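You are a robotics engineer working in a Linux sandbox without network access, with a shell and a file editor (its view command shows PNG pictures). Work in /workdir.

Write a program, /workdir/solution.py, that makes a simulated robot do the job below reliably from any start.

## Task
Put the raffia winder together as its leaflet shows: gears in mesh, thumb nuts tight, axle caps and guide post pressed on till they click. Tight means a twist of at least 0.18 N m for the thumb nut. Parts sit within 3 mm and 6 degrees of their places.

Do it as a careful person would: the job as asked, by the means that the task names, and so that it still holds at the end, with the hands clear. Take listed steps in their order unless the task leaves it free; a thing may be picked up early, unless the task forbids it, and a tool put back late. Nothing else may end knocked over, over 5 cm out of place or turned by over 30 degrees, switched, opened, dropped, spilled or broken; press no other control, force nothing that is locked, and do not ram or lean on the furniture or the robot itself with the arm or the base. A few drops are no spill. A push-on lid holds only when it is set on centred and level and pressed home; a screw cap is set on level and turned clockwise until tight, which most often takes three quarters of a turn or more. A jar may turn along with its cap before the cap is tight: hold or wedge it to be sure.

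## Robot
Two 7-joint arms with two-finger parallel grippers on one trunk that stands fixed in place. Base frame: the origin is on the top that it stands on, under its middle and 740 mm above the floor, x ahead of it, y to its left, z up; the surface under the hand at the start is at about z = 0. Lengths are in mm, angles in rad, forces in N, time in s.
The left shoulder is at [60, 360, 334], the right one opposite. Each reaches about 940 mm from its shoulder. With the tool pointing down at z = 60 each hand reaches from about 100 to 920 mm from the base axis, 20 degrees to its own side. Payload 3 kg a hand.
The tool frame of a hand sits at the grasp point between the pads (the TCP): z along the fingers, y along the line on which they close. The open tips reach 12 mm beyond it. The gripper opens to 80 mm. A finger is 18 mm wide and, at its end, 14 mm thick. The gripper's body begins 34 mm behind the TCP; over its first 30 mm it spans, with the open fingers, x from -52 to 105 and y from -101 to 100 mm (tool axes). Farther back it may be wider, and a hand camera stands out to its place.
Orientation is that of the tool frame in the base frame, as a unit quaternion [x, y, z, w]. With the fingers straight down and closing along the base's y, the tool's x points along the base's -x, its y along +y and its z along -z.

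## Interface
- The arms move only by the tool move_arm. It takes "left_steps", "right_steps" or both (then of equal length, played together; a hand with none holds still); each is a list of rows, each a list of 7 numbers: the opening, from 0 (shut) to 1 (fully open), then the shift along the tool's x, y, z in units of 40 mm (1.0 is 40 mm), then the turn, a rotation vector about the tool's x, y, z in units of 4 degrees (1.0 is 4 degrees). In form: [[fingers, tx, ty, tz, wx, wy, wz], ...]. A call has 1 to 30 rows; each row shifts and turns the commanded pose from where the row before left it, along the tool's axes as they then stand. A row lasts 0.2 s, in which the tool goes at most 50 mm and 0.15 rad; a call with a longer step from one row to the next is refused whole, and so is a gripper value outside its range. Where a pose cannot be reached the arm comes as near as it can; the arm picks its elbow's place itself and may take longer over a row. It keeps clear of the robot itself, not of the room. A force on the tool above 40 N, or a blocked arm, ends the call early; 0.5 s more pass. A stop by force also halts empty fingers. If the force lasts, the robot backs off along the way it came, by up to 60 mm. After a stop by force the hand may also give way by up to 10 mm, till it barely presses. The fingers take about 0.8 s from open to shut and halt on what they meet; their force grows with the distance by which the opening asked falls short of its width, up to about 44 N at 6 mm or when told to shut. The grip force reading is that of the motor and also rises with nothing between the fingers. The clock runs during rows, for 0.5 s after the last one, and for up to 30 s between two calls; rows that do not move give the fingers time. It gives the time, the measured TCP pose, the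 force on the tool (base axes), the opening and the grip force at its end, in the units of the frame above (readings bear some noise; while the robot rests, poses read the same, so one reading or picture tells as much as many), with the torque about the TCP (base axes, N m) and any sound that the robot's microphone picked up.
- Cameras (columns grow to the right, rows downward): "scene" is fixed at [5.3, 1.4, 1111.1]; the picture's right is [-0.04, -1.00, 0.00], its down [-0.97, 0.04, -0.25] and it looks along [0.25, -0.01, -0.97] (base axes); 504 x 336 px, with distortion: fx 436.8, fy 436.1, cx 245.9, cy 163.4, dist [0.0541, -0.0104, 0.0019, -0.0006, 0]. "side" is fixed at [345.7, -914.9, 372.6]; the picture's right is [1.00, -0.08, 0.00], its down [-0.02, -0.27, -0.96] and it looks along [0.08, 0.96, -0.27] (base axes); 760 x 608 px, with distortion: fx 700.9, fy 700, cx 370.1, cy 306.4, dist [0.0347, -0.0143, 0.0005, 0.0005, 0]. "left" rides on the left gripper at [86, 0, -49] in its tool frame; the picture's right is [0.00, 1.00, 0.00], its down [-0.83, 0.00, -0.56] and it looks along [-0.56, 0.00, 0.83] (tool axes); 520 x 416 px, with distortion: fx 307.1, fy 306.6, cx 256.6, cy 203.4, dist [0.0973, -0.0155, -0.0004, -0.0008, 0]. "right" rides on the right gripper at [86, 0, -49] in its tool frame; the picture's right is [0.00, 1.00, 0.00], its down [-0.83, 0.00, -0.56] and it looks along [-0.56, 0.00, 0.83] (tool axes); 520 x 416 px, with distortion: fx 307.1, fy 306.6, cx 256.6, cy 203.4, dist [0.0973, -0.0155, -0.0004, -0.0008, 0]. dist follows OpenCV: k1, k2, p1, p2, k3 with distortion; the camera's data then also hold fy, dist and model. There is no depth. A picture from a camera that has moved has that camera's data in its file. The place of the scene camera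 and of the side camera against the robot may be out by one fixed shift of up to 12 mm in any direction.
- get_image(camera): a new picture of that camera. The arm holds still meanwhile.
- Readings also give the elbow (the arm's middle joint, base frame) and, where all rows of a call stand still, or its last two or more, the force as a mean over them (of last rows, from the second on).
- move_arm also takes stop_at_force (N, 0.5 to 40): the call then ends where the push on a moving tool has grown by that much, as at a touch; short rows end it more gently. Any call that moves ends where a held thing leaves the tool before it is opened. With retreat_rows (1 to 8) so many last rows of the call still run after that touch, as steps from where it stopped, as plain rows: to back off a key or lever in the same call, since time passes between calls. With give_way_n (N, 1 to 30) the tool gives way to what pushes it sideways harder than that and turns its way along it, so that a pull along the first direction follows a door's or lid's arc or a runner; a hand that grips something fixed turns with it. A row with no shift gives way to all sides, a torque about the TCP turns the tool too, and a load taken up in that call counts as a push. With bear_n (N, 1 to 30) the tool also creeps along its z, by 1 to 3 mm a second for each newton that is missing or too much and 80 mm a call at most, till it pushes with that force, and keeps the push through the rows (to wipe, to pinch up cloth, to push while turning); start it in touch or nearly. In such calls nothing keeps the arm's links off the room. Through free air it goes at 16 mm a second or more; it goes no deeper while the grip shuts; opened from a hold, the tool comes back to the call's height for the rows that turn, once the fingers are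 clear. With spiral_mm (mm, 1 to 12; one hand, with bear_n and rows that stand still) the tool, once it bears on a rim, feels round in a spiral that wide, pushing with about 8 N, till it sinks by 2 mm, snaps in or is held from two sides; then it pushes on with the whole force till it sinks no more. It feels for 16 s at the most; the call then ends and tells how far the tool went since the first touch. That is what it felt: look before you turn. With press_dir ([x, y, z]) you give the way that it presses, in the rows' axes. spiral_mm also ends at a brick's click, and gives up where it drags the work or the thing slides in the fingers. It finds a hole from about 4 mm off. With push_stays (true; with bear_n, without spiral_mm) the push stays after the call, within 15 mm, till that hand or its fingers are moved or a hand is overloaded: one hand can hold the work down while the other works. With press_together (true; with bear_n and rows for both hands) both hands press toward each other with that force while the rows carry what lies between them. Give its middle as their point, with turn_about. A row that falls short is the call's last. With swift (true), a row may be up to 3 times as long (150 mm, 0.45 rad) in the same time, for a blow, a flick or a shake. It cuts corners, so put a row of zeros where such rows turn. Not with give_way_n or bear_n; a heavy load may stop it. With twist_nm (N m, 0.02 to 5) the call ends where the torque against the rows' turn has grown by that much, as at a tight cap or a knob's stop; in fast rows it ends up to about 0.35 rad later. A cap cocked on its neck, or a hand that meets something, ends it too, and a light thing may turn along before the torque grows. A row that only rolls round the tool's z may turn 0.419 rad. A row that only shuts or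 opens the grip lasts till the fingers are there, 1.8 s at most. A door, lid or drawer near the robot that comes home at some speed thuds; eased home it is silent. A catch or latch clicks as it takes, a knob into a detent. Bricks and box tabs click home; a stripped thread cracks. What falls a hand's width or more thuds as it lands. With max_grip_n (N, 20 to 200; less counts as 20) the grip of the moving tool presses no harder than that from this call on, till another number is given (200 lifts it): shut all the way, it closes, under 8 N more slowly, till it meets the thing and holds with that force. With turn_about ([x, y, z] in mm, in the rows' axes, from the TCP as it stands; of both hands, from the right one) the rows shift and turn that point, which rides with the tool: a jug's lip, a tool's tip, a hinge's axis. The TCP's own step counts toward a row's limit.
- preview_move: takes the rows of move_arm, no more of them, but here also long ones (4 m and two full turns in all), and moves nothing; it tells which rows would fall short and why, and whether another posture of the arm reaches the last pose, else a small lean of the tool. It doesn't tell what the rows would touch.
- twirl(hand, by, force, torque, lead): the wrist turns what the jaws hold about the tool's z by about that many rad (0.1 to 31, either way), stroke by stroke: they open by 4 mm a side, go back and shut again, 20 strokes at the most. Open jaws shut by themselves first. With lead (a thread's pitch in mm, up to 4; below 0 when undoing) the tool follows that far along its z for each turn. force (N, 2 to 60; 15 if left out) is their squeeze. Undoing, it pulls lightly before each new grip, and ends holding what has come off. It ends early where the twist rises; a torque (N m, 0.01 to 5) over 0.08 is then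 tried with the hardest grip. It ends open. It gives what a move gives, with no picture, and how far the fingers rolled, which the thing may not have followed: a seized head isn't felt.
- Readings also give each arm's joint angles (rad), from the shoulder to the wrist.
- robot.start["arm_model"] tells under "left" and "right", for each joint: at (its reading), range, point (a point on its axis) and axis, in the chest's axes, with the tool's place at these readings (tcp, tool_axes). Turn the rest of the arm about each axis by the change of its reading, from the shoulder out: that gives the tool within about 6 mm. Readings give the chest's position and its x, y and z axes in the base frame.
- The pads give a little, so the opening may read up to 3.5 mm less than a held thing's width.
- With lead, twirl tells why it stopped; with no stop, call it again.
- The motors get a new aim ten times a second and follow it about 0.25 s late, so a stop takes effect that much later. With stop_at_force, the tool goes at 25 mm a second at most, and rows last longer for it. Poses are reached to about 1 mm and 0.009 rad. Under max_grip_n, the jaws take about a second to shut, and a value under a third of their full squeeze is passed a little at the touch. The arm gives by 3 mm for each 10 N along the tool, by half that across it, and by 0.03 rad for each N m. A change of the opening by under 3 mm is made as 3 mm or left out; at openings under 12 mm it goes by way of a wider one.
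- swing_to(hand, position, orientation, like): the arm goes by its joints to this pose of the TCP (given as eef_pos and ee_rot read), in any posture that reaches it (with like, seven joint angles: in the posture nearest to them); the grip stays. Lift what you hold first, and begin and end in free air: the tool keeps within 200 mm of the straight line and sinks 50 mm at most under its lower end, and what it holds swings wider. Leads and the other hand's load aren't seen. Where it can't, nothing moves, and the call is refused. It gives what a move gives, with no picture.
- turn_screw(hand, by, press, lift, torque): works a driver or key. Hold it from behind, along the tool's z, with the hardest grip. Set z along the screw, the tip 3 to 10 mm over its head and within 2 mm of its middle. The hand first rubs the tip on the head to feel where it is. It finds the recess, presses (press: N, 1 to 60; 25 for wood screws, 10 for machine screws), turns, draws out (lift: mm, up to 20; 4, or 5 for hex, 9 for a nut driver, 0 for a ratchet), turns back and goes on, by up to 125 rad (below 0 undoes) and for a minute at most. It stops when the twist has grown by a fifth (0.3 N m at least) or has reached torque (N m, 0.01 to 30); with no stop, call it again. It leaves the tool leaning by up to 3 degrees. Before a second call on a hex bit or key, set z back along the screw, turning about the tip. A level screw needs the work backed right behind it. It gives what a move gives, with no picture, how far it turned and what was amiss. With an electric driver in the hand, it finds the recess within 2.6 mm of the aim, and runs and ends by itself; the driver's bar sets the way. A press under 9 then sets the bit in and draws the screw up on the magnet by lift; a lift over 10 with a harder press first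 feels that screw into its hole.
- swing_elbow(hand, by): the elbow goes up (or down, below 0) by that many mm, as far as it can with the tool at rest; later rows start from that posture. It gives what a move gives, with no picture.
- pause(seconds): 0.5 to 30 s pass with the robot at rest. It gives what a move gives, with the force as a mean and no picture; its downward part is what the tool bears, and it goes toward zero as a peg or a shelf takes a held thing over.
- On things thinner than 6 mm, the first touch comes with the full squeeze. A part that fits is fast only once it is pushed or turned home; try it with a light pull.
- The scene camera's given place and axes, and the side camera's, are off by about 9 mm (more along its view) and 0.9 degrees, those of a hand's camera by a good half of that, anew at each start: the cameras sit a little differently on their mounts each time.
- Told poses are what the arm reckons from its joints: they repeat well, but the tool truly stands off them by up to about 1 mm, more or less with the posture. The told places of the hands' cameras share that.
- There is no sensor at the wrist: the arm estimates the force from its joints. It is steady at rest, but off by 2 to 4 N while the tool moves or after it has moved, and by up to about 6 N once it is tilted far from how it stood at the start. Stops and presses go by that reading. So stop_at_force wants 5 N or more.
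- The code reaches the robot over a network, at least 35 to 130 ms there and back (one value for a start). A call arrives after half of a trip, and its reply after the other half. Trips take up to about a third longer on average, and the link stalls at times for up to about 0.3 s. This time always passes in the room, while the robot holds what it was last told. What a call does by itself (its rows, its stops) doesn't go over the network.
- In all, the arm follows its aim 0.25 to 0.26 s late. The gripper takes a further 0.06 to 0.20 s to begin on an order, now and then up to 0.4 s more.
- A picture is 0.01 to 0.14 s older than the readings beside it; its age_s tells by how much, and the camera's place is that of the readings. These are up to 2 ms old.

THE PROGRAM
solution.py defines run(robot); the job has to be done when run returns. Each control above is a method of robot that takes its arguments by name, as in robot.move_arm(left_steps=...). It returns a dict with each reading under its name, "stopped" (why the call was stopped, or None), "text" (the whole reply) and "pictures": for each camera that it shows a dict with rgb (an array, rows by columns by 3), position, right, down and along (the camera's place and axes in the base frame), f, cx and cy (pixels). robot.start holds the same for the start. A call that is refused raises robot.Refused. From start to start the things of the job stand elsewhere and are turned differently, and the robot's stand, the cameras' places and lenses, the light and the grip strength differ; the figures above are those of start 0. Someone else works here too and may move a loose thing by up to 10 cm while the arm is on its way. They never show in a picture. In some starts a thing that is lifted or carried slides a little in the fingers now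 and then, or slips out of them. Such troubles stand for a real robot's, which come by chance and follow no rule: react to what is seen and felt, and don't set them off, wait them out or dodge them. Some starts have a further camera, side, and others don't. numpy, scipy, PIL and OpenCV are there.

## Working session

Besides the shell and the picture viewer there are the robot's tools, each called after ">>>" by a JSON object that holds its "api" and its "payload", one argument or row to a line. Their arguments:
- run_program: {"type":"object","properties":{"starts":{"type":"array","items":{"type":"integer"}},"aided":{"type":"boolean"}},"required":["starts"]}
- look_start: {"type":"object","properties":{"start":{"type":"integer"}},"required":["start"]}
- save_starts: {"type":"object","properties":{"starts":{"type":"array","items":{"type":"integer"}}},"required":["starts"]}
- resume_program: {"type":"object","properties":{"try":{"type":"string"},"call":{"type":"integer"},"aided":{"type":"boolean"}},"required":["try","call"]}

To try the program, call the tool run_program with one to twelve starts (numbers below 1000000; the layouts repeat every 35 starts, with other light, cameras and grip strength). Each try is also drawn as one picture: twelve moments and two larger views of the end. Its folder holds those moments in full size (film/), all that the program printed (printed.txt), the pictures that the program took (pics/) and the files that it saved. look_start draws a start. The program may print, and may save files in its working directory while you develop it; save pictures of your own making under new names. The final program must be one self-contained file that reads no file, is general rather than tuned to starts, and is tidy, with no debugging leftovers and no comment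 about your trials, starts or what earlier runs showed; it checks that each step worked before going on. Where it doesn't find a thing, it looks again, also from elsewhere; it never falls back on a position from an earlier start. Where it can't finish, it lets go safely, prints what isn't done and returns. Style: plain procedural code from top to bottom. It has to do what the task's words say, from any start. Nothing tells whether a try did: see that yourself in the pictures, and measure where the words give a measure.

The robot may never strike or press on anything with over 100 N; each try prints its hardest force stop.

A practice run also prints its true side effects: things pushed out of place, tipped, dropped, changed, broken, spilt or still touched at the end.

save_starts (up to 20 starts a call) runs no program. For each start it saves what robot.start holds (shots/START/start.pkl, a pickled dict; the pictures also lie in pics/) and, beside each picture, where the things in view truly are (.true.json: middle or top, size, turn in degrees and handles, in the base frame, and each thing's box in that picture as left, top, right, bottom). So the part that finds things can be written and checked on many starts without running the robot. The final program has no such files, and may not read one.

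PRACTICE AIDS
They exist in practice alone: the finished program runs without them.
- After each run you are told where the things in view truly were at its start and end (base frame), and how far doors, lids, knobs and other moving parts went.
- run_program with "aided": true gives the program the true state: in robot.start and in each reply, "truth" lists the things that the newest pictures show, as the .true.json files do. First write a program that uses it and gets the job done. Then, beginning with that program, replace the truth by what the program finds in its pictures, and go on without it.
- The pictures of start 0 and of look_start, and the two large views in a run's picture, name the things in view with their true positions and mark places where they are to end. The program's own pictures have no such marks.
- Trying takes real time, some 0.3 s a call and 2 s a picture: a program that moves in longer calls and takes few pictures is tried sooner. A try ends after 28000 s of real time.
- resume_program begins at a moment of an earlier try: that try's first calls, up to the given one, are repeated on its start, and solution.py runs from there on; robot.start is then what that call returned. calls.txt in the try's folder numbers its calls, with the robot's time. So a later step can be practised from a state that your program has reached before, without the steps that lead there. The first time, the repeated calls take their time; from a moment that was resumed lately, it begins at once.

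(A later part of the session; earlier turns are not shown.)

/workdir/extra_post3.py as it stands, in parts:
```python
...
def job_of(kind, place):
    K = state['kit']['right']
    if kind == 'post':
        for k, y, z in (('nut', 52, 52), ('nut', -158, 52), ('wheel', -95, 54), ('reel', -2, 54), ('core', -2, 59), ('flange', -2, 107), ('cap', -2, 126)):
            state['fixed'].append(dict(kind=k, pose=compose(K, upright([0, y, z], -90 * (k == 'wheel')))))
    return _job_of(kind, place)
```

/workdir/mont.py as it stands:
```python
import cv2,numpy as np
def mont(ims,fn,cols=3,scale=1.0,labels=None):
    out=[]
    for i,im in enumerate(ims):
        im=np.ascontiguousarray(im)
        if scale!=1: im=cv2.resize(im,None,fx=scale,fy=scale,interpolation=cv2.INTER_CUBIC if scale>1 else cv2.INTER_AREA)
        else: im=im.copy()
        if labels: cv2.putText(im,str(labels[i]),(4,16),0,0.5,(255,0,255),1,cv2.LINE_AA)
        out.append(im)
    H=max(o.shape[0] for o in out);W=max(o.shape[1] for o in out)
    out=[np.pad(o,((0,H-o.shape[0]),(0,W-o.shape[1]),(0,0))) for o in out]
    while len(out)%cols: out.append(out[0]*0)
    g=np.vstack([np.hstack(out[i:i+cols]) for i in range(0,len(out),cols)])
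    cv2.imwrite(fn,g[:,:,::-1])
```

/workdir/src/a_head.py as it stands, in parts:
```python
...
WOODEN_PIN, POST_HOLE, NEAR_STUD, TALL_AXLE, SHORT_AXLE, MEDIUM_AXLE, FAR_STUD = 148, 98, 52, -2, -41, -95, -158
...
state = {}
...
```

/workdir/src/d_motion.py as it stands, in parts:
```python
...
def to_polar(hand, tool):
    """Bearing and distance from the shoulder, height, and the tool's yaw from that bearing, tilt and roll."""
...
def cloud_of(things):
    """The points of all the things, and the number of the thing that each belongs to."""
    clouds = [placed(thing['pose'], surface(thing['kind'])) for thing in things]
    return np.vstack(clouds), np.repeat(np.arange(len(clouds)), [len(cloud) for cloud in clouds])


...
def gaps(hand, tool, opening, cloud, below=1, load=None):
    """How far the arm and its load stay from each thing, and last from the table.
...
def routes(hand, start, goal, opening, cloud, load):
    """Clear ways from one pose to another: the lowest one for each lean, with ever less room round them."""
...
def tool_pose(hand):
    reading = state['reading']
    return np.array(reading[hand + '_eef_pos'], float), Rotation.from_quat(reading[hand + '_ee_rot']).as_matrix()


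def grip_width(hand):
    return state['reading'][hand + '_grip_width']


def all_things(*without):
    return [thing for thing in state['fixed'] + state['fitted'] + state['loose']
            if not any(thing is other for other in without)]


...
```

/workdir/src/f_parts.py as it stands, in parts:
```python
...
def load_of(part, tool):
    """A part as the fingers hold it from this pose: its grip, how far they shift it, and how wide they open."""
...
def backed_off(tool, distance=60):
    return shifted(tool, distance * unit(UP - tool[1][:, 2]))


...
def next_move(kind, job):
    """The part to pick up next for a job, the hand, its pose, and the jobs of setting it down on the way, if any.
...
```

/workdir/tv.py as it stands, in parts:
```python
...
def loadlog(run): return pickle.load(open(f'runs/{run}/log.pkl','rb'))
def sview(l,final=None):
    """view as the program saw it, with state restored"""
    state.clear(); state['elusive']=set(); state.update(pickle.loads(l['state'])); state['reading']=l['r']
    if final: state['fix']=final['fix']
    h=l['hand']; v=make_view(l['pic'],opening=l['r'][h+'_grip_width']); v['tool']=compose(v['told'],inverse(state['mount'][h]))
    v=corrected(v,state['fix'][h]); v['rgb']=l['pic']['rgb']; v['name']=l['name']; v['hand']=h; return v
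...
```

```bash
cd /workdir; cat src/c_detect*; cat tv.py; cat mk.py
```

```text
# -------------------------------------------------------------------------------- the loose parts

def likeness(kind, tints):
    """How much each colour is that of the part, from 0 to 1."""
    saturation = np.hypot(tints[..., 0], tints[..., 1])
    if kind in GREYS:
        darkest, lightest = GREYS[kind]
        within = np.minimum(tints[..., 2] - darkest, lightest - tints[..., 2])
        return np.clip(3 - saturation / 0.12, 0, 1) * np.clip(0.5 + within / 0.2, 0, 1)
    hue, least = HUES[kind]
    off = np.abs(wrap(np.degrees(np.arctan2(tints[..., 1], tints[..., 0])) - hue))
    pale = np.clip(3.5 - saturation / 0.14, 0, 1) if kind == 'core' else 1
    return np.clip(2 * saturation / least - 1, 0, 1) * np.clip(2 - off / (12 + 1.2 / least), 0, 1) * pale


def colour_match(view, kind, pose, others):
    _, _, bottom, top, radius = solids(kind, -3.6)[0]
    points = np.vstack([ring(0, 0, z, r)[0] for z, r in
                        ((top, radius - 1.8), ((bottom + top) / 2, radius), (bottom, radius - 1.8))])
    points = placed(pose, points[~behind_shape(kind, points, local(pose, view['camera'][0]))])
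    points = points[in_sight(view, points, others)]
    return likeness(kind, sample(view['tints'], project(view, points)[None])).mean() if len(points) else 0


def table_map(view):
    """The view laid flat on the table: the places of its cells, their edges and colours, and which it shows."""
    eye, axes = view['camera']
    corners = mesh([-0.85, 0.85], [-0.68, 0.68], [1]) @ axes.T
    corners = eye + corners * eye[2] / np.maximum(-corners[:, 2:], 0.6)
    xs, ys = (np.arange(corners[:, i].min(), corners[:, i].max(), CELL) for i in (0, 1))
    tones, known = flatten(view, view['tones'], xs, ys, 0)
    return dict(places=mesh(xs, ys, [0]).reshape(len(xs), len(ys), 3), edges=grain(tones) * known[..., None],
                tints=flatten(view, view['tints'], xs, ys, 0)[0], known=known)


def peaks_of(response, table, least):
    """The places of the table at which a response peaks, the strongest first."""
    peaks = (response == cv2.dilate(response, np.ones((11, 11)))) & (response > least)
    return table['places'][peaks][np.argsort(-response[peaks])]


def on_ray(eye, point, height):
    """The point at a height that the eye sees in the direction of the given one."""
    return eye + (point - eye) * (eye[2] - height) / (eye[2] - point[2])


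def standing_hints(view, table, kind):
    """Poses at which the view shows a circle or a patch of colour that could be the top of a standing part."""
    eye, (_, _, _, top, radius) = view['camera'][0], solids(kind, -2)[0]
    scale = eye[2] / (eye[2] - top)
    if not 1 < scale < 2.5:
        return []
    size = int((radius + 8) * scale / CELL)
    dx, dy = np.mgrid[-size:size + 1, -size:size + 1] * CELL / scale
    out, angle = np.hypot(dx, dy), np.arctan2(dx, dy)
    face = ((out < radius) & (out > 0.8 * radius - 3)).astype(np.float32)
    colour = (likeness(kind, table['tints']) * table['known']).astype(np.float32)
    if 'teeth' in SHAPES[kind]:
        around = ((out > radius + 5) & (out < radius + 8)).astype(np.float32)
        response = cv2.filter2D(colour, -1, face / face.sum() - around / around.sum())
    else:
        radii = [radius] + [mark[3] for mark in SHAPES[kind].get('rings', []) if mark[2] == top]
        rims = sum(np.exp(-((out - r) * scale / CELL) ** 2) for r in radii)
        response = sum(cv2.filter2D(table['edges'][..., i], -1, rims / rims.sum() * wave(2 * angle))
                       for i, wave in enumerate((np.cos, np.sin)))
        response = response * np.minimum(0.3 + cv2.filter2D(colour, -1, face / face.sum()), 1)
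    return [upright(on_ray(eye, place, top) * [1, 1, 0]) for place in peaks_of(response, table, 0.25)[:LOOSE[kind] + 5]]


def level_at(place, things):
    """The height of the table at a place, or of the flat thing that covers it there."""
    return max([0] + [thing['pose'][0][2] + FLAT_TOPS[thing['kind']] for thing in things
                      if thing['kind'] in FLAT_TOPS and not beside(thing['kind'], thing['pose'], place)])


def fallen_hints(view, table, kind, others):
    """Poses, on the table or on a flat thing, at which the view shows a spot of a part's size and colour."""
    size = max(radius_of(kind), height_of(kind) / 2) / CELL
    colour = likeness(kind, table['tints']) * table['known']
    spots = np.dstack([colour, np.linalg.norm(table['edges'], axis=2)]).astype(np.float32)
    inner, outer = (cv2.GaussianBlur(spots, (0, 0), size * spread) for spread in (0.7, 1.8))
    levels = {0} | {thing['pose'][0][2] + FLAT_TOPS[thing['kind']] for thing in others if thing['kind'] in FLAT_TOPS}
    for peak in peaks_of((inner - outer).sum(2) * inner.prod(2) ** 0.5, table, 0.02):
        for level in levels:
            place = on_ray(view['camera'][0], peak, level + height_of(kind) / 2)
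            if level_at(place, others) == level:
                yield upright([*place[:2], level])


def yaw_trials(kind):
    if 'period' not in SHAPES[kind]:
        return [0]
    return np.arange(0, SHAPES[kind]['period'], 90 / SHAPES[kind].get('teeth', 12))


def score_of(view, kind, pose, others):
    """How sure a view makes a part's pose, from 0 to about 0.8.

    Where any attitude is possible, the edges have to be crisp as well, which those of shadows are not.
    Less is asked of a part that a whole search has not found.
    """
    points, directions, share = edges_in(view, kind, pose, others)
    match = search_pose([view], kind, pose, np.zeros((1, 3)), others=others)[1]
    if kind in state['fallen'] and len(points):
        match = match / 2 + edge_gaps(view, placed(pose, points), directions @ pose[1].T, 2)[3].mean() / 8
    colour = colour_match(view, kind, pose, others) if kind in LOOSE else 1
    bonus = (0.1 + 1.2 / SHAPES[kind]['teeth'] if 'teeth' in SHAPES[kind] else 0) + 0.12 * (kind in state['elusive'])
    return (match + bonus) * min(1, 0.25 + 1.25 * colour) * min(1, share / 0.8)


def best_fit(view, kind, poses, others, reach):
    """A part's best pose near one of the given ones, and its score."""
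    steps = np.linspace(-reach, reach, 7 if np.linalg.norm(view['camera'][0] - poses[0][0]) > 65 * reach else 13)
    pose, _ = max((search_pose([view], kind, pose, mesh(steps, steps, [0]), others=others) for pose in poses),
                  key=lambda found: found[1])
    pose, _ = fit_pose([view], kind, pose, np.array([3, 3, 0.2, 0, 0, 5 * (len(poses) > 1)]), others)
    return pose, score_of(view, kind, pose, others)


def examine(view, kind, pose, others):
    """A part's best pose near the given one, and its score.

    Once a part of its kind has fallen, all attitudes are tried; the one that accounts for most edges counts.
    """
    if kind not in state['fallen']:
        return best_fit(view, kind, [(pose[0], pose[1] @ turn(z=yaw)) for yaw in yaw_trials(kind)], others, 4)
    level, found = bottom_of(kind, pose), []
    for tilt in (0, *SHAPES[kind]['lies']):
        height = middle_of(kind, resting(kind, level * UP, turn(y=tilt)))[2]
        place = np.append(on_ray(view['camera'][0], middle_of(kind, pose), height)[:2], level)
        for yaws in np.arange(0, 360, 10).reshape(4, -1) if tilt % 180 else [yaw_trials(kind)]:
            poses = [resting(kind, place, turn(z=yaw) @ turn(y=tilt)) for yaw in yaws]
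            found.append(best_fit(view, kind, poses, others, 3 + radius_of(kind) / 3))
    return max(found, key=lambda fit: (fit[1] - 0.3) * len(edges_in(view, kind, fit[0], others, True)[0]) ** 0.65)


def explained(thing, other):
    """Whether the other thing takes up this thing's room, hid its middle when it was seen, or was taken for it."""
    kind, pose = thing['kind'], thing['pose']
    middle = placed(pose, [[0, 0, solids(kind)[0][3] - 1]]) if lean_of(kind, pose) < 10 else middle_of(kind, pose)[None]
    if other['kind'] in LOOSE and beside(other['kind'], other['pose'], middle)[0] < radius_of(kind) - 7 \
            and abs(bottom_of(other['kind'], other['pose']) - bottom_of(kind, pose)) < 8:
        return True
    if other['kind'] == kind:
        middle += 60 * unit(middle - thing['eye'])
    return other['kind'] != 'leaflet' and behind_shape(other['kind'], local(other['pose'], middle),
                                                       local(other['pose'], thing['eye']), 2)[0]


def merit(thing):
    """Ranks rival sightings: clear, large and near ones come first."""
    return thing['score'] + radius_of(thing['kind']) / 60 - np.linalg.norm(thing['eye'] - thing['pose'][0]) / 1500


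def without_rivals(things):
    kept = []
    for thing in sorted(things, key=merit, reverse=True):
        if not any(explained(thing, other) for other in kept):
            kept.append(thing)
    return kept


def sightings(view, kinds, others):
    """The parts of these kinds that a view may show, apart from the other things."""
    table, found = table_map(view), []
    for kind in kinds:
        poses = standing_hints(view, table, kind)
        if kind in state['fallen']:
            poses += fallen_hints(view, table, kind, others)
        things = (dict(kind=kind, pose=pose, eye=view['camera'][0]) for pose in poses)
        things = (thing for thing in things if colour_match(view, kind, thing['pose'], others) > 0.25
                  and not any(explained(thing, other) for other in others))
        for thing in itertools.islice(things, 24):
            thing['pose'], thing['score'] = examine(view, kind, thing['pose'], others)
            found += [thing] * bool(thing['score'] > DOUBTFUL)
    return found


def find_guard(views, near, others):
    """The pose, level or not, and the score that several views give the fallen guard round a place."""
    freedom, reaches, found = np.array([9, 9, 25, 12, 12, 3]), (9, 9, 7, 7, 5, 5, 4, 3, 2, 2), []
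    first, blurred = softened(views[0], 2), [softened(view, 1) for view in views]
    shifts = mesh(range(-140, 141, 4), range(-140, 141, 4), [0])
    for level, yaws in itertools.product((5, 45), np.arange(0, 360, 4).reshape(10, -1)):
        pose, _ = search_pose([first], 'guard', upright(near + level * UP), shifts, yaws)
        pose, _ = fit_pose(views[:1], 'guard', pose, freedom, reaches=reaches)
        ray = unit(pose[0] - first['camera'][0])
        pitches = np.outer(range(-15, 16, 5), unit(np.cross(ray, pose[1][:, 1])))
        pose, _ = max((search_pose(blurred, 'guard', (pose[0], turn(*pitch) @ pose[1]), np.outer(range(-30, 31), ray))
                       for pitch in pitches), key=lambda fit: fit[1])
        pose, _ = fit_pose(views, 'guard', pose, freedom, others, reaches=reaches[4:])
        found.append((pose, np.median([score_of(view, 'guard', pose, others) for view in views])))
    return max(found, key=lambda fit: fit[1])


def post_colours(view):
    """The view with a picture of how much each pixel is like the post's wooden shaft and like its pale head."""
    tints = view['tints']
    light = tints[..., 2] - cv2.GaussianBlur(tints[..., 2], (0, 0), 15)
    pale = np.clip(2 - np.hypot(tints[..., 0], tints[..., 1]) / 0.1, 0, 1) * np.clip(0.5 + light / 0.5, 0, 1)
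    return dict(view, colours=np.dstack([likeness('post', tints), pale]).astype(np.float32))


def post_match(views, heads, axes):
    """For rows of poses: how much the post's shaft and head stand out. One that lies on something gains a little."""
    contrast = np.zeros((len(heads), 2))
    for view, (channel, sign, marks) in itertools.product(views, POST_MARKS):
        along, aside = np.vstack([marks, np.multiply(marks, [1, -1])]).T[..., None]
        across = unit(np.cross(axes, heads - view['camera'][0]))
        pixels = project(view, heads[:, None] + (along - POST_HEAD) * axes[:, None] + aside * across[:, None])
        contrast[:, channel] += sign * (sample(view['colours'], pixels)[..., channel] * in_frame(view, pixels)).mean(1)
    ends = heads[:, 2:] + axes[:, 2:] * [8, -65] - [11, 7.9]
    contact = np.exp(-((ends[..., None] - [0, FLAT_TOPS['base']]) / 2.5) ** 2).sum((1, 2))
    return np.maximum(contrast / len(views) + [0.6, 0], 0).prod(1) * (1 + 0.08 * contact) / 1.6


def refine_post(views, heads, axes, flat=False):
    """The post's best pose and its score, by ever finer trials round rows of poses. If flat, it lies on the table."""
    noise = np.random.default_rng(0).normal
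    for spread in (3, 3, 2, 2, 1.2, 1.2, 0.7, 0.4, 0):
        if flat:
            heads[:, 2] = POST_HOLDS[0][1]
            axes = unit(unit(axes * [1, 1, 0]) + UP * np.cos(np.radians(SHAPES['post']['lies'][0])))
        scores = np.hstack([post_match(views, *rows) for rows in zip(np.split(heads, 8), np.split(axes, 8))])
        kept = np.argsort(-scores)[:100].repeat(40)
        heads, axes = heads[kept] + noise(0, spread, (4000, 3)), unit(axes[kept] + noise(0, spread / 60, (4000, 3)))
    tilt, yaw = np.degrees([np.arccos(axes[0, 2]), np.arctan2(axes[0, 1], axes[0, 0])])
    return compose((heads[0], turn(z=yaw) @ turn(y=tilt * (tilt > 10))), upright(-POST_HEAD * UP)), scores.max()


def find_post(views, near, others):
    """The pose and score of the fallen post round a place, starting from pale spots next to wood.

    It lies flat on the table unless it is clearly higher and something is there to prop it up.
    """
    views, steps = [post_colours(view) for view in views], range(-160, 161, 4)
    places, likely = near + mesh(steps, steps, range(10, 91, 5)), 0
    for view in views:
        pixels = project(view, places).reshape(len(steps), -1, 2)
        fine, coarse = (sample(cv2.GaussianBlur(view['colours'], (0, 0), blur), pixels) for blur in (3, 11))
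        likely += (np.minimum(coarse[..., 0], 0.1) * (fine - coarse)[..., 1] * in_frame(view, pixels)).ravel()
    ways = [UP] + [turn(z=yaw) @ turn(y=tilt) @ UP for yaw, tilt in mesh(range(0, 360, 8), (72, 87, 102))]
    pose, score = refine_post(views, places[np.argsort(-likely)[:600]].repeat(len(ways), 0), np.tile(ways, (600, 1)))
    axis = placed(pose, mesh([0], [0], range(0, 95, 5)))
    if axis[:, 2].mean() > 15 and cdist(axis, cloud_of(others)[0]).min() < 15:
        return pose, score
    heads, axes = np.tile(placed(pose, POST_HEAD * UP), (200, 1)), np.tile(pose[1][:, 2], (200, 1))
    pose, flat_score = refine_post(views, heads, axes, flat=True)
    return pose, (score + flat_score) / 2


def fixtures(kit, leaflet):
    """The things that stand still: the kit's base and holders, the leaflet, and the robot's feet."""
    things = [('base', kit), ('stand', compose(kit, upright(POST_STAND))), ('leaflet', leaflet),
              ('wall', compose(kit, upright(WALL))), ('mast', upright([0, 0, 0]))]
    things += [('rest' if y else 'tie', compose(kit, upright([GUARD_REST[0], y, 0]))) for y in (-80, 0, 80)]
    things += [('pedestal', upright([*SHOULDER[hand][:2], 0], 0)) for hand in HANDS]
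    return [dict(kind=kind, pose=pose) for kind, pose in things]
import os,pickle,json,time,sys
exec(''.join(open('src/'+f).read() for f in sorted(os.listdir('src')) if f.endswith('.py')))
from mont import mont
np.set_printoptions(suppress=True,precision=2,linewidth=200)
def truth(s):
    return json.load(open(f'shots/{s%35}/pics/000_scene.true.json'))['things']
def truekit(s):
    g=[x for x in truth(s) if x['name']=='gear guard'][0];R=turn(z=g['yaw']+90)
    return np.array([*g['centre'][:2],0])-R@[115,0,0],R
def toolpose(r,h): return np.array(r[h+'_eef_pos'],float),Rotation.from_quat(r[h+'_ee_rot']).as_matrix()
def lview(l):
    h=l['hand']
    v=make_view(l['pic']) if h=='scene' else make_view(l['pic'],toolpose(l['r'],h),l['r'][h+'_grip_width'])
    v['rgb']=l['pic']['rgb'];v['name']=l['name'];v['hand']=h;return v
def draw(v,X,scale=1,col=(0,255,0),im=None):
    if im is None: im=cv2.resize(v['rgb'],None,fx=scale,fy=scale,interpolation=cv2.INTER_CUBIC)
    for u in project(v,X): cv2.circle(im,(int(round((u[0]+.5)*scale-.5)),int(round((u[1]+.5)*scale-.5))),int(scale>1.4),col,-1)
    return im
def drawthing(v,kind,pose,scale=1,im=None,col=(0,255,0)):
    return draw(v,placed(pose,edges_in(v,kind,pose)[0]),scale,col,im)
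NAME={'brass bush':'bush','hand wheel':'wheel','card core':'core','top flange':'flange','small raffia spool':'spool','thumb nut':'nut','gear guard':'guard'}
def trueparts(T):
    out=[]
    for x in T:
        k=NAME.get(x['name'],x['name'])
        if k in SHAPES: out.append(dict(kind=k,pose=upright([*x['centre'][:2],x['foot_top_z'][0]],x['yaw']+(11.25 if k=='middle gear' else 90 if k=='guard' else 0)),tilt=x['tilt']))
    return out
def loadlog(run): return pickle.load(open(f'runs/{run}/log.pkl','rb'))
def sview(l,final=None):
    """view as the program saw it, with state restored"""
    state.clear(); state['elusive']=set(); state.update(pickle.loads(l['state'])); state['reading']=l['r']
    if final: state['fix']=final['fix']
    h=l['hand']; v=make_view(l['pic'],opening=l['r'][h+'_grip_width']); v['tool']=compose(v['told'],inverse(state['mount'][h]))
    v=corrected(v,state['fix'][h]); v['rgb']=l['pic']['rgb']; v['name']=l['name']; v['hand']=h; return v
def nview(run,l):
    """view with state restored and the camera calibrated anew"""
    F=pickle.load(open('fix24.pkl','rb'));s=int(run.split('start')[1])
    if not run.startswith('024'): return sview(l)
    v=sview(l,dict(fix={h:F[s,h][0] for h in HANDS}));state['kit']={h:F[s,h][1] for h in HANDS};return v
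def crop(v,im,centre,scale,half=110):
    u=(project(v,np.array(centre))*scale).astype(int);h=int(half*scale)
    im=np.pad(im,((h,h),(h,h),(0,0)));u=np.clip(u,0,[im.shape[1]-2*h,im.shape[0]-2*h]);return im[u[1]:u[1]+2*h,u[0]:u[0]+2*h]
def nearest_truth(l,kind,pos):
    T=l['truth'];T=T['things'] if isinstance(T,dict) else T or []
    T=[x for x in T if NAME.get(x['name'],x['name'])==kind]
    return min(T,key=lambda x:np.linalg.norm(np.array(x['centre'])-pos)) if T else None
# python mk.py [until] [run_dir step] ; extra.py is appended when present and EXTRA=1
import sys,os,base64,pickle
src=''.join(open('src/'+f).read() for f in sorted(os.listdir('src')) if f.endswith('.py'))
if sys.argv[1:2]==['final']: open('solution.py','w').write(src); sys.exit()
until=int(sys.argv[1]) if len(sys.argv)>1 else 99
res=''
if len(sys.argv)>3:
    b=open(f'runs/{sys.argv[2]}/state_{sys.argv[3]}.pkl','rb').read();res=base64.b64encode(b).decode();print('resume at call',pickle.loads(b)['n'])
extra=open('extra.py').read() if os.environ.get('EXTRA') else ''
open('solution.py','w').write(src+extra+open('dev.py').read()+f'\nUNTIL={until}\nRESUME={res!r}\n'+("DEV['verbose']=1\n" if os.environ.get('V') else ''))
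```

```bash
cd /workdir; cat dev.py; ls runs/047_start186 | head -50; tail -60 runs/047_start186/dev.txt | cut -c1-260
```

```text
# DEV ONLY
import pickle, base64, traceback, time
np.set_printoptions(suppress=True, precision=1, linewidth=200)
DEV = dict(n=0, log=[], tag='', cpu=0)
NAME={'brass bush':'bush','hand wheel':'wheel','card core':'core','top flange':'flange','small raffia spool':'spool','thumb nut':'nut','gear guard':'guard'}
def say(*a):
    with open('dev.txt', 'a') as f: print(f'[{DEV["n"]}]', *a, file=f)
def _wrap(name, after=None, before=None):
    f = globals().get(name)
    if f is None: return
    def g(*a, **k):
        pre = before(*a, **k) if before else None
        r = f(*a, **k)
        if after: after(r, pre, *a, **k)
        return r
    globals()[name] = g
def _truth(kind, near):
    T = DEV.get('truth') or []
    T = T['things'] if isinstance(T, dict) else T
    L = [x for x in T if NAME.get(x['name'], x['name']) == kind]
    if not L: return None
    x = min(L, key=lambda x: np.linalg.norm(np.array(x['centre']) - near))
    return x
def _err(kind, pose):
    x = _truth(kind, pose[0])
    if x is None: return ''
    c = placed(pose, [0, 0, height_of(kind) / 2])
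    s = f'err {c - np.array(x["centre"])} tilt {x["tilt"]}'
    if 'period' in SHAPES[kind]:
        s += f' yawerr {wrap(yaw_of(pose[1]) - x["yaw"] - (11.25 if kind == "middle gear" else 90 if kind == "guard" else 0), 360 / SHAPES[kind].get("teeth", 2 if kind=="guard" else 4)):.1f}'
    return s
def _call(r, pre, control, **k):
    DEV['n'] += 1
    if control == 'get_image':
        DEV['truth'] = r.get('truth')
        DEV['log'].append(dict(name=f'{DEV["n"]} {DEV["tag"]}', hand=k['camera'], pic=r['pictures'][k['camera']], truth=r.get('truth'),
                               r={a: b for a, b in state['reading'].items() if a != 'pictures'},
                               state=pickle.dumps({a: b for a, b in state.items() if a not in ('robot', 'reading')})))
    elif control == 'preview_move':
        if 'every row' not in r['text']: say('PREVIEW', r['text'][:160].replace('\n', ' '))
    else:
        extra = [l for l in r['text'].split('\n') if not l.startswith(('left_', 'right_', 't:', 'chest', 'left joints', 'right joints', 'stop', 'truth', 'head pan'))]
        h = k.get('hand') or ('left' if 'left_steps' in k else 'right')
        if r['stopped'] or extra or DEV.get('verbose'):
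            say(' ', control[:5], h[0], tool_pose(h)[0], 'F', np.array(r[h + '_force']), 'Mz', r[h + '_moment'][2], 'w', r[h + '_grip_width'], '|', (r['stopped'] or '')[11:95], '|', ' '.join(extra)[:300])
        if abs(r[h + '_joint angles'][2]) > 0.9 and abs(DEV.get('q3' + h, 0)) <= 0.9: say('ELBOW', h, np.array(r[h + '_joint angles']), r[h + '_elbow'])
        DEV['q3' + h] = r[h + '_joint angles'][2]
def _d(h, t):
    c = to_polar(h, t); return f'{h[0]}{c[1]:.0f} y{c[3]:.0f} t{c[4]:.0f} ro{c[5]:.0f}'
_wrap('call', _call)
_wrap('pick_up', lambda r, pre, part, hand, tool: say('pick', part['kind'], part['pose'][0], _d(hand, tool), 'score', round(part['score'], 2), r, *(['LEAN', round(lean_of(part['kind'], part['pose']))] if lean_of(part['kind'], part['pose']) > 3 else []), 'w', grip_width(hand), _err(part['kind'], part['pose'])))
def _cg(r, pre, hand, view):
    load = state['load'][hand]
    if not load: return
    say('grip', np.round(r, 2), 'moved', load['grip'][0] - pre[0], turn_vector(load['grip'][1] @ pre[1].T), _err(load['kind'], compose(view['tool'], load['grip'])))
_wrap('check_grip', _cg, lambda hand, view: state['load'][hand]['grip'])
_wrap('bring_over', lambda r, pre, hand, job: say('over', _d(hand, tool_pose(hand)), *(('seat', r[0], 'shift', (r[0] - job['seats'][0][0])) if r else ('NONE',))))
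_wrap('lower', lambda r, pre, hand, seat, job: say('lowered', r, round(underside(hand), 1), 'off', (placed(tool_pose(hand), state['load'][hand]['grip'][0]) - seat[0])[:2]))
def _conf(r, pre, hand, kind, seat):
    say('confirm', r, 'seat yaw', round(yaw_of(seat[1]), 1))
_wrap('on_pin', lambda r, pre, view, kind, seat, rises: say('on pin', r[0][0] - seat[0], 'yaw', round(yaw_of(r[0][1]), 1), 'match', round(r[1], 2), _err(kind, r[0])))
_wrap('confirm', _conf)
_wrap('set_down', lambda r, pre, hand, job: say('set down', r, tool_pose(hand)[0], _d(hand, tool_pose(hand))))
for _n in ('post', 'guard'): _wrap('find_' + _n, lambda r, pre, views, *a, kind=_n: say('find', kind, len(views), local(state['kit']['right'], middle_of(kind, r[0])), half_length(kind, r[0]), round(r[1], 2), round(lean_of(kind, r[0])), _err(kind, r[0])))
_wrap('shove', lambda r, pre, part: say('shove', r, part['kind']))
_wrap('stuck_on_pin', lambda r, *a: say('stuck', r))
_wrap('caught_by_pin', lambda r, *a: say('caught', bool(r)))
_wrap('search_for', lambda r, pre, kinds: len(kinds) == 1 and say('found', [(p['pose'][0].round().tolist(), round(lean_of(p['kind'], p['pose'])), round(float(p['score']), 2), _err(p['kind'], p['pose'])) for p in loose(kinds[0])]), lambda kinds: say('search', [k for k in kinds if missing(k) > 0], [(p['kind'], round(p['score'], 2)) for p in state['loose'] if p['score'] < SURE]))
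_wrap('calibrate_hand', lambda r, pre, hand, kit: say('calib', hand, r[0], r[1][0], round(yaw_of(r[1][1]), 2), len(r[2])))
_wrap('survey', lambda r, pre: say('survey', 'leaflet', [local(state['kit']['right'], f['pose'][0]) for f in state['fixed'] if f['kind'] == 'leaflet'], ' '.join(f'{p["kind"]}:{p["score"]:.2f}' for p in state['loose'])))
def _save(i):
    pickle.dump(dict({a: b for a, b in state.items() if a not in ('robot', 'reading')}, n=DEV['n'], i=i), open(f'state_{i}.pkl', 'wb'))
def _fit_before(kind, *a):
    i = len(state['fitted']); _save(i); DEV['tag'] = kind
    say('=====', i, kind, 't', state['reading']['t'])
    if i >= UNTIL: raise KeyboardInterrupt
_wrap('fit', None, _fit_before)
_run = run
def run(robot):
    global survey, STEPS
    if RESUME:
        saved = pickle.loads(base64.b64decode(RESUME))
        DEV['n'] = saved.pop('n'); STEPS = STEPS[saved.pop('i'):]
        survey = lambda: state.update({'fallen': set(), 'to find': set(), 'elusive': set(), **saved})
        def _begin(robot): state.update(robot=robot, reading=robot.start, clicked=False)
        globals()['begin'] = _begin
    try:
        _run(robot)
    except KeyboardInterrupt:
        pass
    except Exception:
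        print(traceback.format_exc()[-1500:])
    finally:
        say('end t', state['reading']['t'], 'cpu', round(time.process_time()))
        pickle.dump(DEV['log'], open('log.pkl', 'wb'))
calls.txt
dev.txt
film
film.png
log.pkl
pics
printed.txt
solution.py
state_0.pkl
state_1.pkl
state_10.pkl
state_11.pkl
state_12.pkl
state_2.pkl
state_3.pkl
state_4.pkl
state_5.pkl
state_6.pkl
state_7.pkl
state_8.pkl
state_9.pkl
[246] lowered True 18.5 off [ 0.3 -0.1]
[249] on pin [ 0.5 -0.2  0.3] yaw 30.3 match 0.72 err [ 0.6 -0.4  0.1] tilt 0
[249] on pin [ 0.1 -0.8  5.3] yaw 30.3 match 0.43 err [ 0.1 -1.   5.1] tilt 0
[249] confirm True seat yaw 30.3
[249] ===== 7 pillar t 492.9
[251] ELBOW right [-0.1  0.   1.   2.9 -0.1  0.2  0.9] [123.2, -300.1, 648.9]
[255] ELBOW right [-0.2  0.   1.   2.9 -0.1  0.2  0.9] [124.9, -300.1, 647.9]
[255] pick pillar [ 278.8 -101.1    0.1] r339 y-50 t0 ro0 score 0.88 True w 16.8 err [-0.2 -0.1  0. ] tilt 0
[258] grip 0.75 moved [ 0.4 -0.  -0.5] [-0.  -0.1 -0. ] err [ 0.4 -1.2  0.4] tilt 0
[258] over r345 y70 t-0 ro0 seat [ 385.1 -243.5   18.1] shift [ 0.1 -0.1  0.1]
[261] lowered True 18.7 off [0.3 0.5]
[264] on pin [0.2 0.2 0.4] yaw 90.1 match 0.82 err [ 0.3 -0.3  0.5] tilt 0
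[264] on pin [ 0.2 -0.1  5.5] yaw 90.1 match 0.45 err [ 0.3 -0.5  5.5] tilt 0
[264] confirm True seat yaw 90.1
[264] ===== 8 guard t 519.6
[270] pick guard [499.9 -85.6  11.9] r491 y62 t0 ro0 score 1 True w 43.6 err [-0.1 -0.6 -0.6] tilt 0 yawerr -0.0
[273] grip 0.53 moved [-0.8  0.  -0.3] [ 0.  0. -0.] err [-0.7 -0.6 -0.2] tilt 0 yawerr -0.0
[273] over r372 y61 t0 ro-0 seat [ 385.  -138.4   46. ] shift [-0.  0.  0.]
[276] lowered True 46.8 off [0.7 0.8]
[279] on pin [ 0.5 -0.4  1.1] yaw -0.0 match 0.92 err [-0.5 -0.8  0.6] tilt 0 yawerr -0.0
[279] on pin [0.4 0.4 3.1] yaw -0.0 match 0.79 err [-0.6 -0.   2.6] tilt 0 yawerr -0.0
[279] confirm True seat yaw -0.0
[279] ===== 9 nut t 559.5
[285] pick nut [ 500.9 -452.8   -0.1] r451 y-3 t0 ro0 score 0.8 True w 24.8 err [-0.1  0.2 -0.3] tilt 0
[288] grip 0.64 moved [-0.7 -0.   0.1] [-0.  -0.1  0. ] err [ 0.5 -0.4 -0.4] tilt 0
[288] over r347 y25 t-0 ro-0 seat [ 385.1 -243.6   58.2] shift [ 0.1 -0.2  0.2]
[291]   move_ r [ 385.3 -243.    72.2] F [-0.1 -2.2  1.7] Mz -0.01 w 24.8 | row 4 (right hand): the force on the tool changed by as much as was asked; the comma | 
[291] lowered True 57.4 off [0.4 0.7]
[303]   move_ r [ 385.3 -242.7   68.9] F [ 0.8 -0.1 -0.9] Mz -0.14 w 24.4 | row 2 (right hand): the torque grew by the amount asked; the commanded pose is now t | 
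[307]   move_ r [ 385.  -243.2   68.1] F [ 0.  -2.6  0.2] Mz -0.17 w 24.4 | row 2 (right hand): the torque grew by the amount asked; the commanded pose is now t | 
[311] on pin [-0.   0.4 -1. ] yaw 59.9 match 0.41 err [ 0.1 -0.2 -0.9] tilt 0
[311] on pin [-0.1  0.3 10.1] yaw 59.9 match 0.19 err [ 0.  -0.3 10.2] tilt 0
[311] confirm True seat yaw 59.9
[311] ===== 10 nut t 677.5
[317] pick nut [ 537.6 -502.4   -0. ] r503 y2 t0 ro0 score 0.75 True w 24.4 err [-0.4 -0.4 -0.2] tilt 0
[320] grip 0.63 moved [-0.1 -0.  -0.2] [ 0.  -0.1 -0. ] err [-0.2 -0.4 -0.8] tilt 0
[320] over r467 y29 t0 ro0 seat [384.9 -33.2  57.9] shift [-0.1  0.2 -0.1]
[323] lowered True 58.0 off [ 0.1 -0.1]
[335]   move_ r [385.3 -33.3  66.1] F [-0.8 -1.6  0.4] Mz -0.24 w 24.4 | row 4 (right hand): the torque grew by the amount asked; the commanded pose is now t | 
[339]   move_ r [384.9 -33.   67.7] F [-1.1 -0.2 -1.3] Mz -0.31 w 24.4 | row 3 (right hand): the torque grew by the amount asked; the commanded pose is now t | 
[343] on pin [-0.2 -0.1  0.3] yaw 90.2 match 0.52 err [-0.2 -0.3 -0.1] tilt 0
[343] on pin [-0.1 -0.1 10.8] yaw 90.2 match 0.17 err [-0.2 -0.3 10.4] tilt 0
[343] confirm True seat yaw 90.2
[343] ===== 11 wheel t 791.0
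[349] pick wheel [ 435.3 -361.5    0.1] r376 y-30 t0 ro0 score 0.78 True w 70.8 err [ 0.3 -0.5 -0.9] tilt 0 yawerr -0.1
[351] DROP wheel [ 432.4 -321.6  130. ] kit [  47.5 -236.2  130. ] 0
[352]   move_ r [ 432.5 -321.6  130. ] F [ 0.3 -2.8  1. ] Mz -0.11 w 80.0 |  | heard: thud
[353] caught False
[353] search ['wheel'] []
[357] found [([422.0, -335.0, 0.0], 0, 0.78, 'err [ 0.7 -0.2 -1. ] tilt 0 yawerr 0.4')]
[363] pick wheel [ 421.2 -335.2    0.2] r363 y-34 t0 ro0 score 0.78 True w 70.4 err [ 0.2 -0.2 -0.8] tilt 0 yawerr 0.4
[366] grip 0.64 moved [ 0.4  0.  -0.2] [0.  0.1 0.3] err [-0.1 -0.5 -0.8] tilt 0 yawerr -0.0
[366] over r371 y63 t-0 ro-1 seat [ 384.8 -180.5   53.6] shift [-0.2 -0.1 -0.1]
[370] lowered True 53.9 off [1.1 0.5]
[373] on pin [0.3 0.3 0.2] yaw -90.5 match 0.72 err [ 0.1 -0.2 -1.2] tilt 0 yawerr -0.5
[373] on pin [0.3 0.3 5.7] yaw -90.5 match 0.36 err [ 0.1 -0.2  4.3] tilt 0 yawerr -0.5
[373] confirm True seat yaw -90.6
[373] ===== 12 reel t 844.8
[375]   move_ r [ 403.1 -101.8  122. ] F [-1.5 -6.   4.3] Mz 0.13 w 40.0 | row 5 (right hand): the force on the tool passed its limit at 40 N (the readings are | 
[377] end t 854.6 cpu 141
```

```bash
cd /workdir; export OMP_NUM_THREADS=1 OPENBLAS_NUM_THREADS=1 PYTHONPATH=.:$PYTHONPATH; tail -8 runs/047_start186/calls.txt | cut -c1-1200; cat > /tmp/a.py <<'E'
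from tv import *
L=loadlog('047_start186'); l=L[-1]; v=sview(l); print(l['name'])
S=pickle.load(open('runs/047_start186/state_12.pkl','rb')); S.pop('n');S.pop('i'); state.update(S)
print(tool_pose('right'), state['opening'], state['reading']['right_grip_width'], state['reading']['right_joint angles'])
for t in state['fitted']+state['loose']: print(t['kind'], t['pose'][0])
job=job_of('reel',TALL_AXLE)
part,hand,tool,aside=next_move('reel',job)
print(part['kind'],hand,tool[0],to_polar(hand,tool),aside is not None)
load=load_of(part,tool)
cloud=cloud_of(all_things())
for poses in itertools.islice(routes(hand,tool_pose(hand),backed_off(tool),max(grip_width(hand),load['opening']),cloud,None),1):
    for p in poses: 
        g=gaps(hand,p,80,cloud,15); print(p[0],to_polar(hand,p),g.min().round(1),all_things()[min(g.argmin(),len(all_things())-1)]['kind'])
E
python /tmp/a.py
```

```text
370 842.4 s move_arm
371 843.4 s move_arm
372 844.8 s move_arm
373 844.9 s get_image
374 846.4 s preview_move
375 848.0 s move_arm
376 848.4 s preview_move
377 854.6 s move_arm
373 wheel
(array([ 384.5, -179.6,  121.7]), array([[ 0.04, -1.  ,  0.01],
       [-1.  , -0.04,  0.01],
       [-0.01, -0.01, -1.  ]])) {'left': 28.6, 'right': 80} 80.0 [0.478, -0.061, 0.03, 2.826, 0.01, 0.365, -1.114]
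bush [384.5  -86.4   18.62]
bush [ 384.56 -125.73   17.57]
bush [ 385.36 -180.02   17.04]
small gear [384.76 -87.7   28.29]
middle gear [ 384.29 -125.37   28.57]
large gear [ 385.89 -180.55   28.1 ]
pillar [385.57 -33.43  18.18]
pillar [ 385.26 -243.3    18.52]
guard [ 385.48 -138.79   47.09]
nut [ 385.08 -243.21   51.29]
nut [384.79 -33.35  52.12]
wheel [ 385.13 -180.16   53.85]
post [485.07 104.56   0.  ]
reel [331.89 204.     0.6 ]
flange [513.99 248.11  -0.03]
core [109.21 -44.54   0.33]
spool [339.71 352.61  -0.04]
cap [ 480.9  -268.67   -1.  ]
cap [ 280.31 -304.29   -0.76]
reel right [331.89 204.    56.9 ] [ 64.26 626.12  56.9   -4.26   0.     0.  ] False
[ 389.52 -163.98  121.7 ] [ 30.75 383.41 121.7   59.98  -0.38  -0.55] 37.6 base
[ 397.59 -131.45  121.7 ] [ 34.1  407.68 121.7   53.56  -0.34  -0.49] 27.9 base
[402.92 -97.34 121.7 ] [ 37.45 431.95 121.7   47.13  -0.3   -0.44] 17.2 base
[405.35 -61.89 121.7 ] [ 40.8  456.22 121.7   40.71  -0.26  -0.38] 18.9 base
[404.74 -25.3  121.7 ] [ 44.15 480.49 121.7   34.29  -0.23  -0.33] 28.4 base
[400.98  12.18 121.7 ] [ 47.5  504.76 121.7   27.86  -0.19  -0.27] 27.4 base
[393.96  50.3  121.7 ] [ 50.86 529.04 121.7   21.44  -0.15  -0.22] 41.4 base
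[383.6   88.81 121.7 ] [ 54.21 553.31 121.7   15.01  -0.11  -0.16] 77.0 base
[369.83 127.44 121.7 ] [ 57.56 577.58 121.7    8.59  -0.08  -0.11] 99.0 base
[352.6  165.93 121.7 ] [ 60.91 601.85 121.7    2.16  -0.04  -0.05] 99.0 base
[331.89 204.   121.7 ] [ 64.26 626.12 121.7   -4.26   0.     0.  ] 99.0 base
[331.89 204.   121.7 ] [ 64.26 626.12 121.7   -4.26   0.     0.  ] 99.0 base
[331.89 204.   116.9 ] [ 64.26 626.12 116.9   -4.26   0.     0.  ] 96.3 post
[331.89 204.   116.9 ] [ 64.26 626.12 116.9   -4.26   0.     0.  ] 96.3 post
[331.89 204.   116.9 ] [ 64.26 626.12 116.9   -4.26   0.     0.  ] 96.3 post
```

```bash
cd /workdir; grep -n "" runs/047_start184/dev.txt | sed -n '/===== 8 guard/,$p' | cut -c1-250 | head -70
```

```text
135:[355] ===== 8 guard t 845.1
136:[361] pick guard [500.2 -34.7  12.2] r517 y57 t0 ro0 score 1 True w 43.8 err [ 0.2  0.3 -0.3] tilt 0 yawerr 0.0
137:[364] grip 0.5 moved [-0.2 -0.   0. ] [ 0.  -0.1 -0.2] err [-0.3  0.2  0.8] tilt 0 yawerr -0.8
138:[364] over r399 y55 t0 ro0 seat [384.8 -87.5  46.1] shift [-0.3  0.4  0.1]
139:[367] lowered True 48.7 off [0.5 0.1]
140:[370] on pin [-0.   0.4  3.3] yaw 0.5 match 0.86 err [-0.2 -0.1 -0.1] tilt 2 yawerr 0.5
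141:[370] on pin [-0.   0.3  4.9] yaw 0.5 match 0.88 err [-0.2 -0.2  1.5] tilt 2 yawerr 0.5
142:[370] confirm True seat yaw 0.2
143:[370] ===== 9 nut t 882.4
144:[376] pick nut [ 528.  -402.    -0.1] r468 y-10 t0 ro0 score 0.71 True w 25.2 err [ 0.   0.  -0.3] tilt 0
145:[379] grip 0.65 moved [-0.2 -0.   0.1] [-0.  -0.1  0. ] err [ 1.   0.4 -0.3] tilt 0
146:[379] over r366 y18 t0 ro-0 seat [ 385.2 -192.7   58.3] shift [0.1 0.2 0.3]
147:[383]   move_ r [ 385.1 -193.    72.8] F [2.2 1.4 1.1] Mz -0.08 w 25.2 | row 4 (right hand): the force on the tool changed by as much as was asked; the comma | 
148:[383] lowered True 57.6 off [ 0.1 -0.2]
149:[395]   move_ r [ 385.2 -192.9   68.4] F [ 2.8  0.5 -0.3] Mz -0.01 w 24.6 | row 6 (right hand): the torque grew by the amount asked; the commanded pose is now t | 
150:[399]   move_ r [ 384.8 -193.    68.3] F [3.4 1.2 0.8] Mz -0.15 w 24.6 | row 6 (right hand): the torque grew by the amount asked; the commanded pose is now t | 
151:[403] on pin [ 0.2 -0.5 -0.1] yaw 60.3 match 0.42 err [ 0.4 -0.2 -0. ] tilt 0
152:[403] on pin [-0.1 -0.3 11. ] yaw 60.3 match 0.16 err [ 0.1  0.  11.1] tilt 0
153:[403] confirm True seat yaw 60.3
154:[403] ===== 10 nut t 1003.8
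155:[409] pick nut [267.2 -52.3  -0.5] r374 y-41 t0 ro0 score 0.75 True w 24.6 err [ 0.2 -0.3 -0.7] tilt 0
156:[411]   move_ r [352.4   3.8 169.9] F [ 2.3  0.1 -0.8] Mz 0.01 w 0.0 | row 13 (right hand): the held thing left the tool; the commanded pose is now the mea | heard: thud
157:[414] on pin [-0.  0. -2.] yaw 0.0 match 0.01 err [  0.  210.1   3.8] tilt 0
158:[414] on pin [-0.2 -0.2 12. ] yaw 0.0 match 0.04 err [ -0.1 209.9  17.8] tilt 0
159:[414] on pin [-0.3  0.  25. ] yaw 0.0 match 0.03 err [ -0.3 210.1  30.8] tilt 0
160:[414] stuck False
161:[414] caught False
162:[414] search ['nut'] []
163:[427] found [([482.0, 35.0, 13.0], 90, 0.55, 'err [ 97.4 234.5 -46.4] tilt 0')]
164:[435] shove True nut
165:[435] search ['nut'] []
166:[457]   swing l [289.6 688.6 327.2] F [ 0.2 -1.1 -2.8] Mz 0.2 w 79.8 |  | left hand out of reach, approached as far as the arm can: row 1
167:[464] found [([516.0, -124.0, 13.0], 90, 0.56, 'err [131.3  76.2 -46.4] tilt 0')]
168:[464] shove False nut
169:[466] end t 1273.6 cpu 520
```

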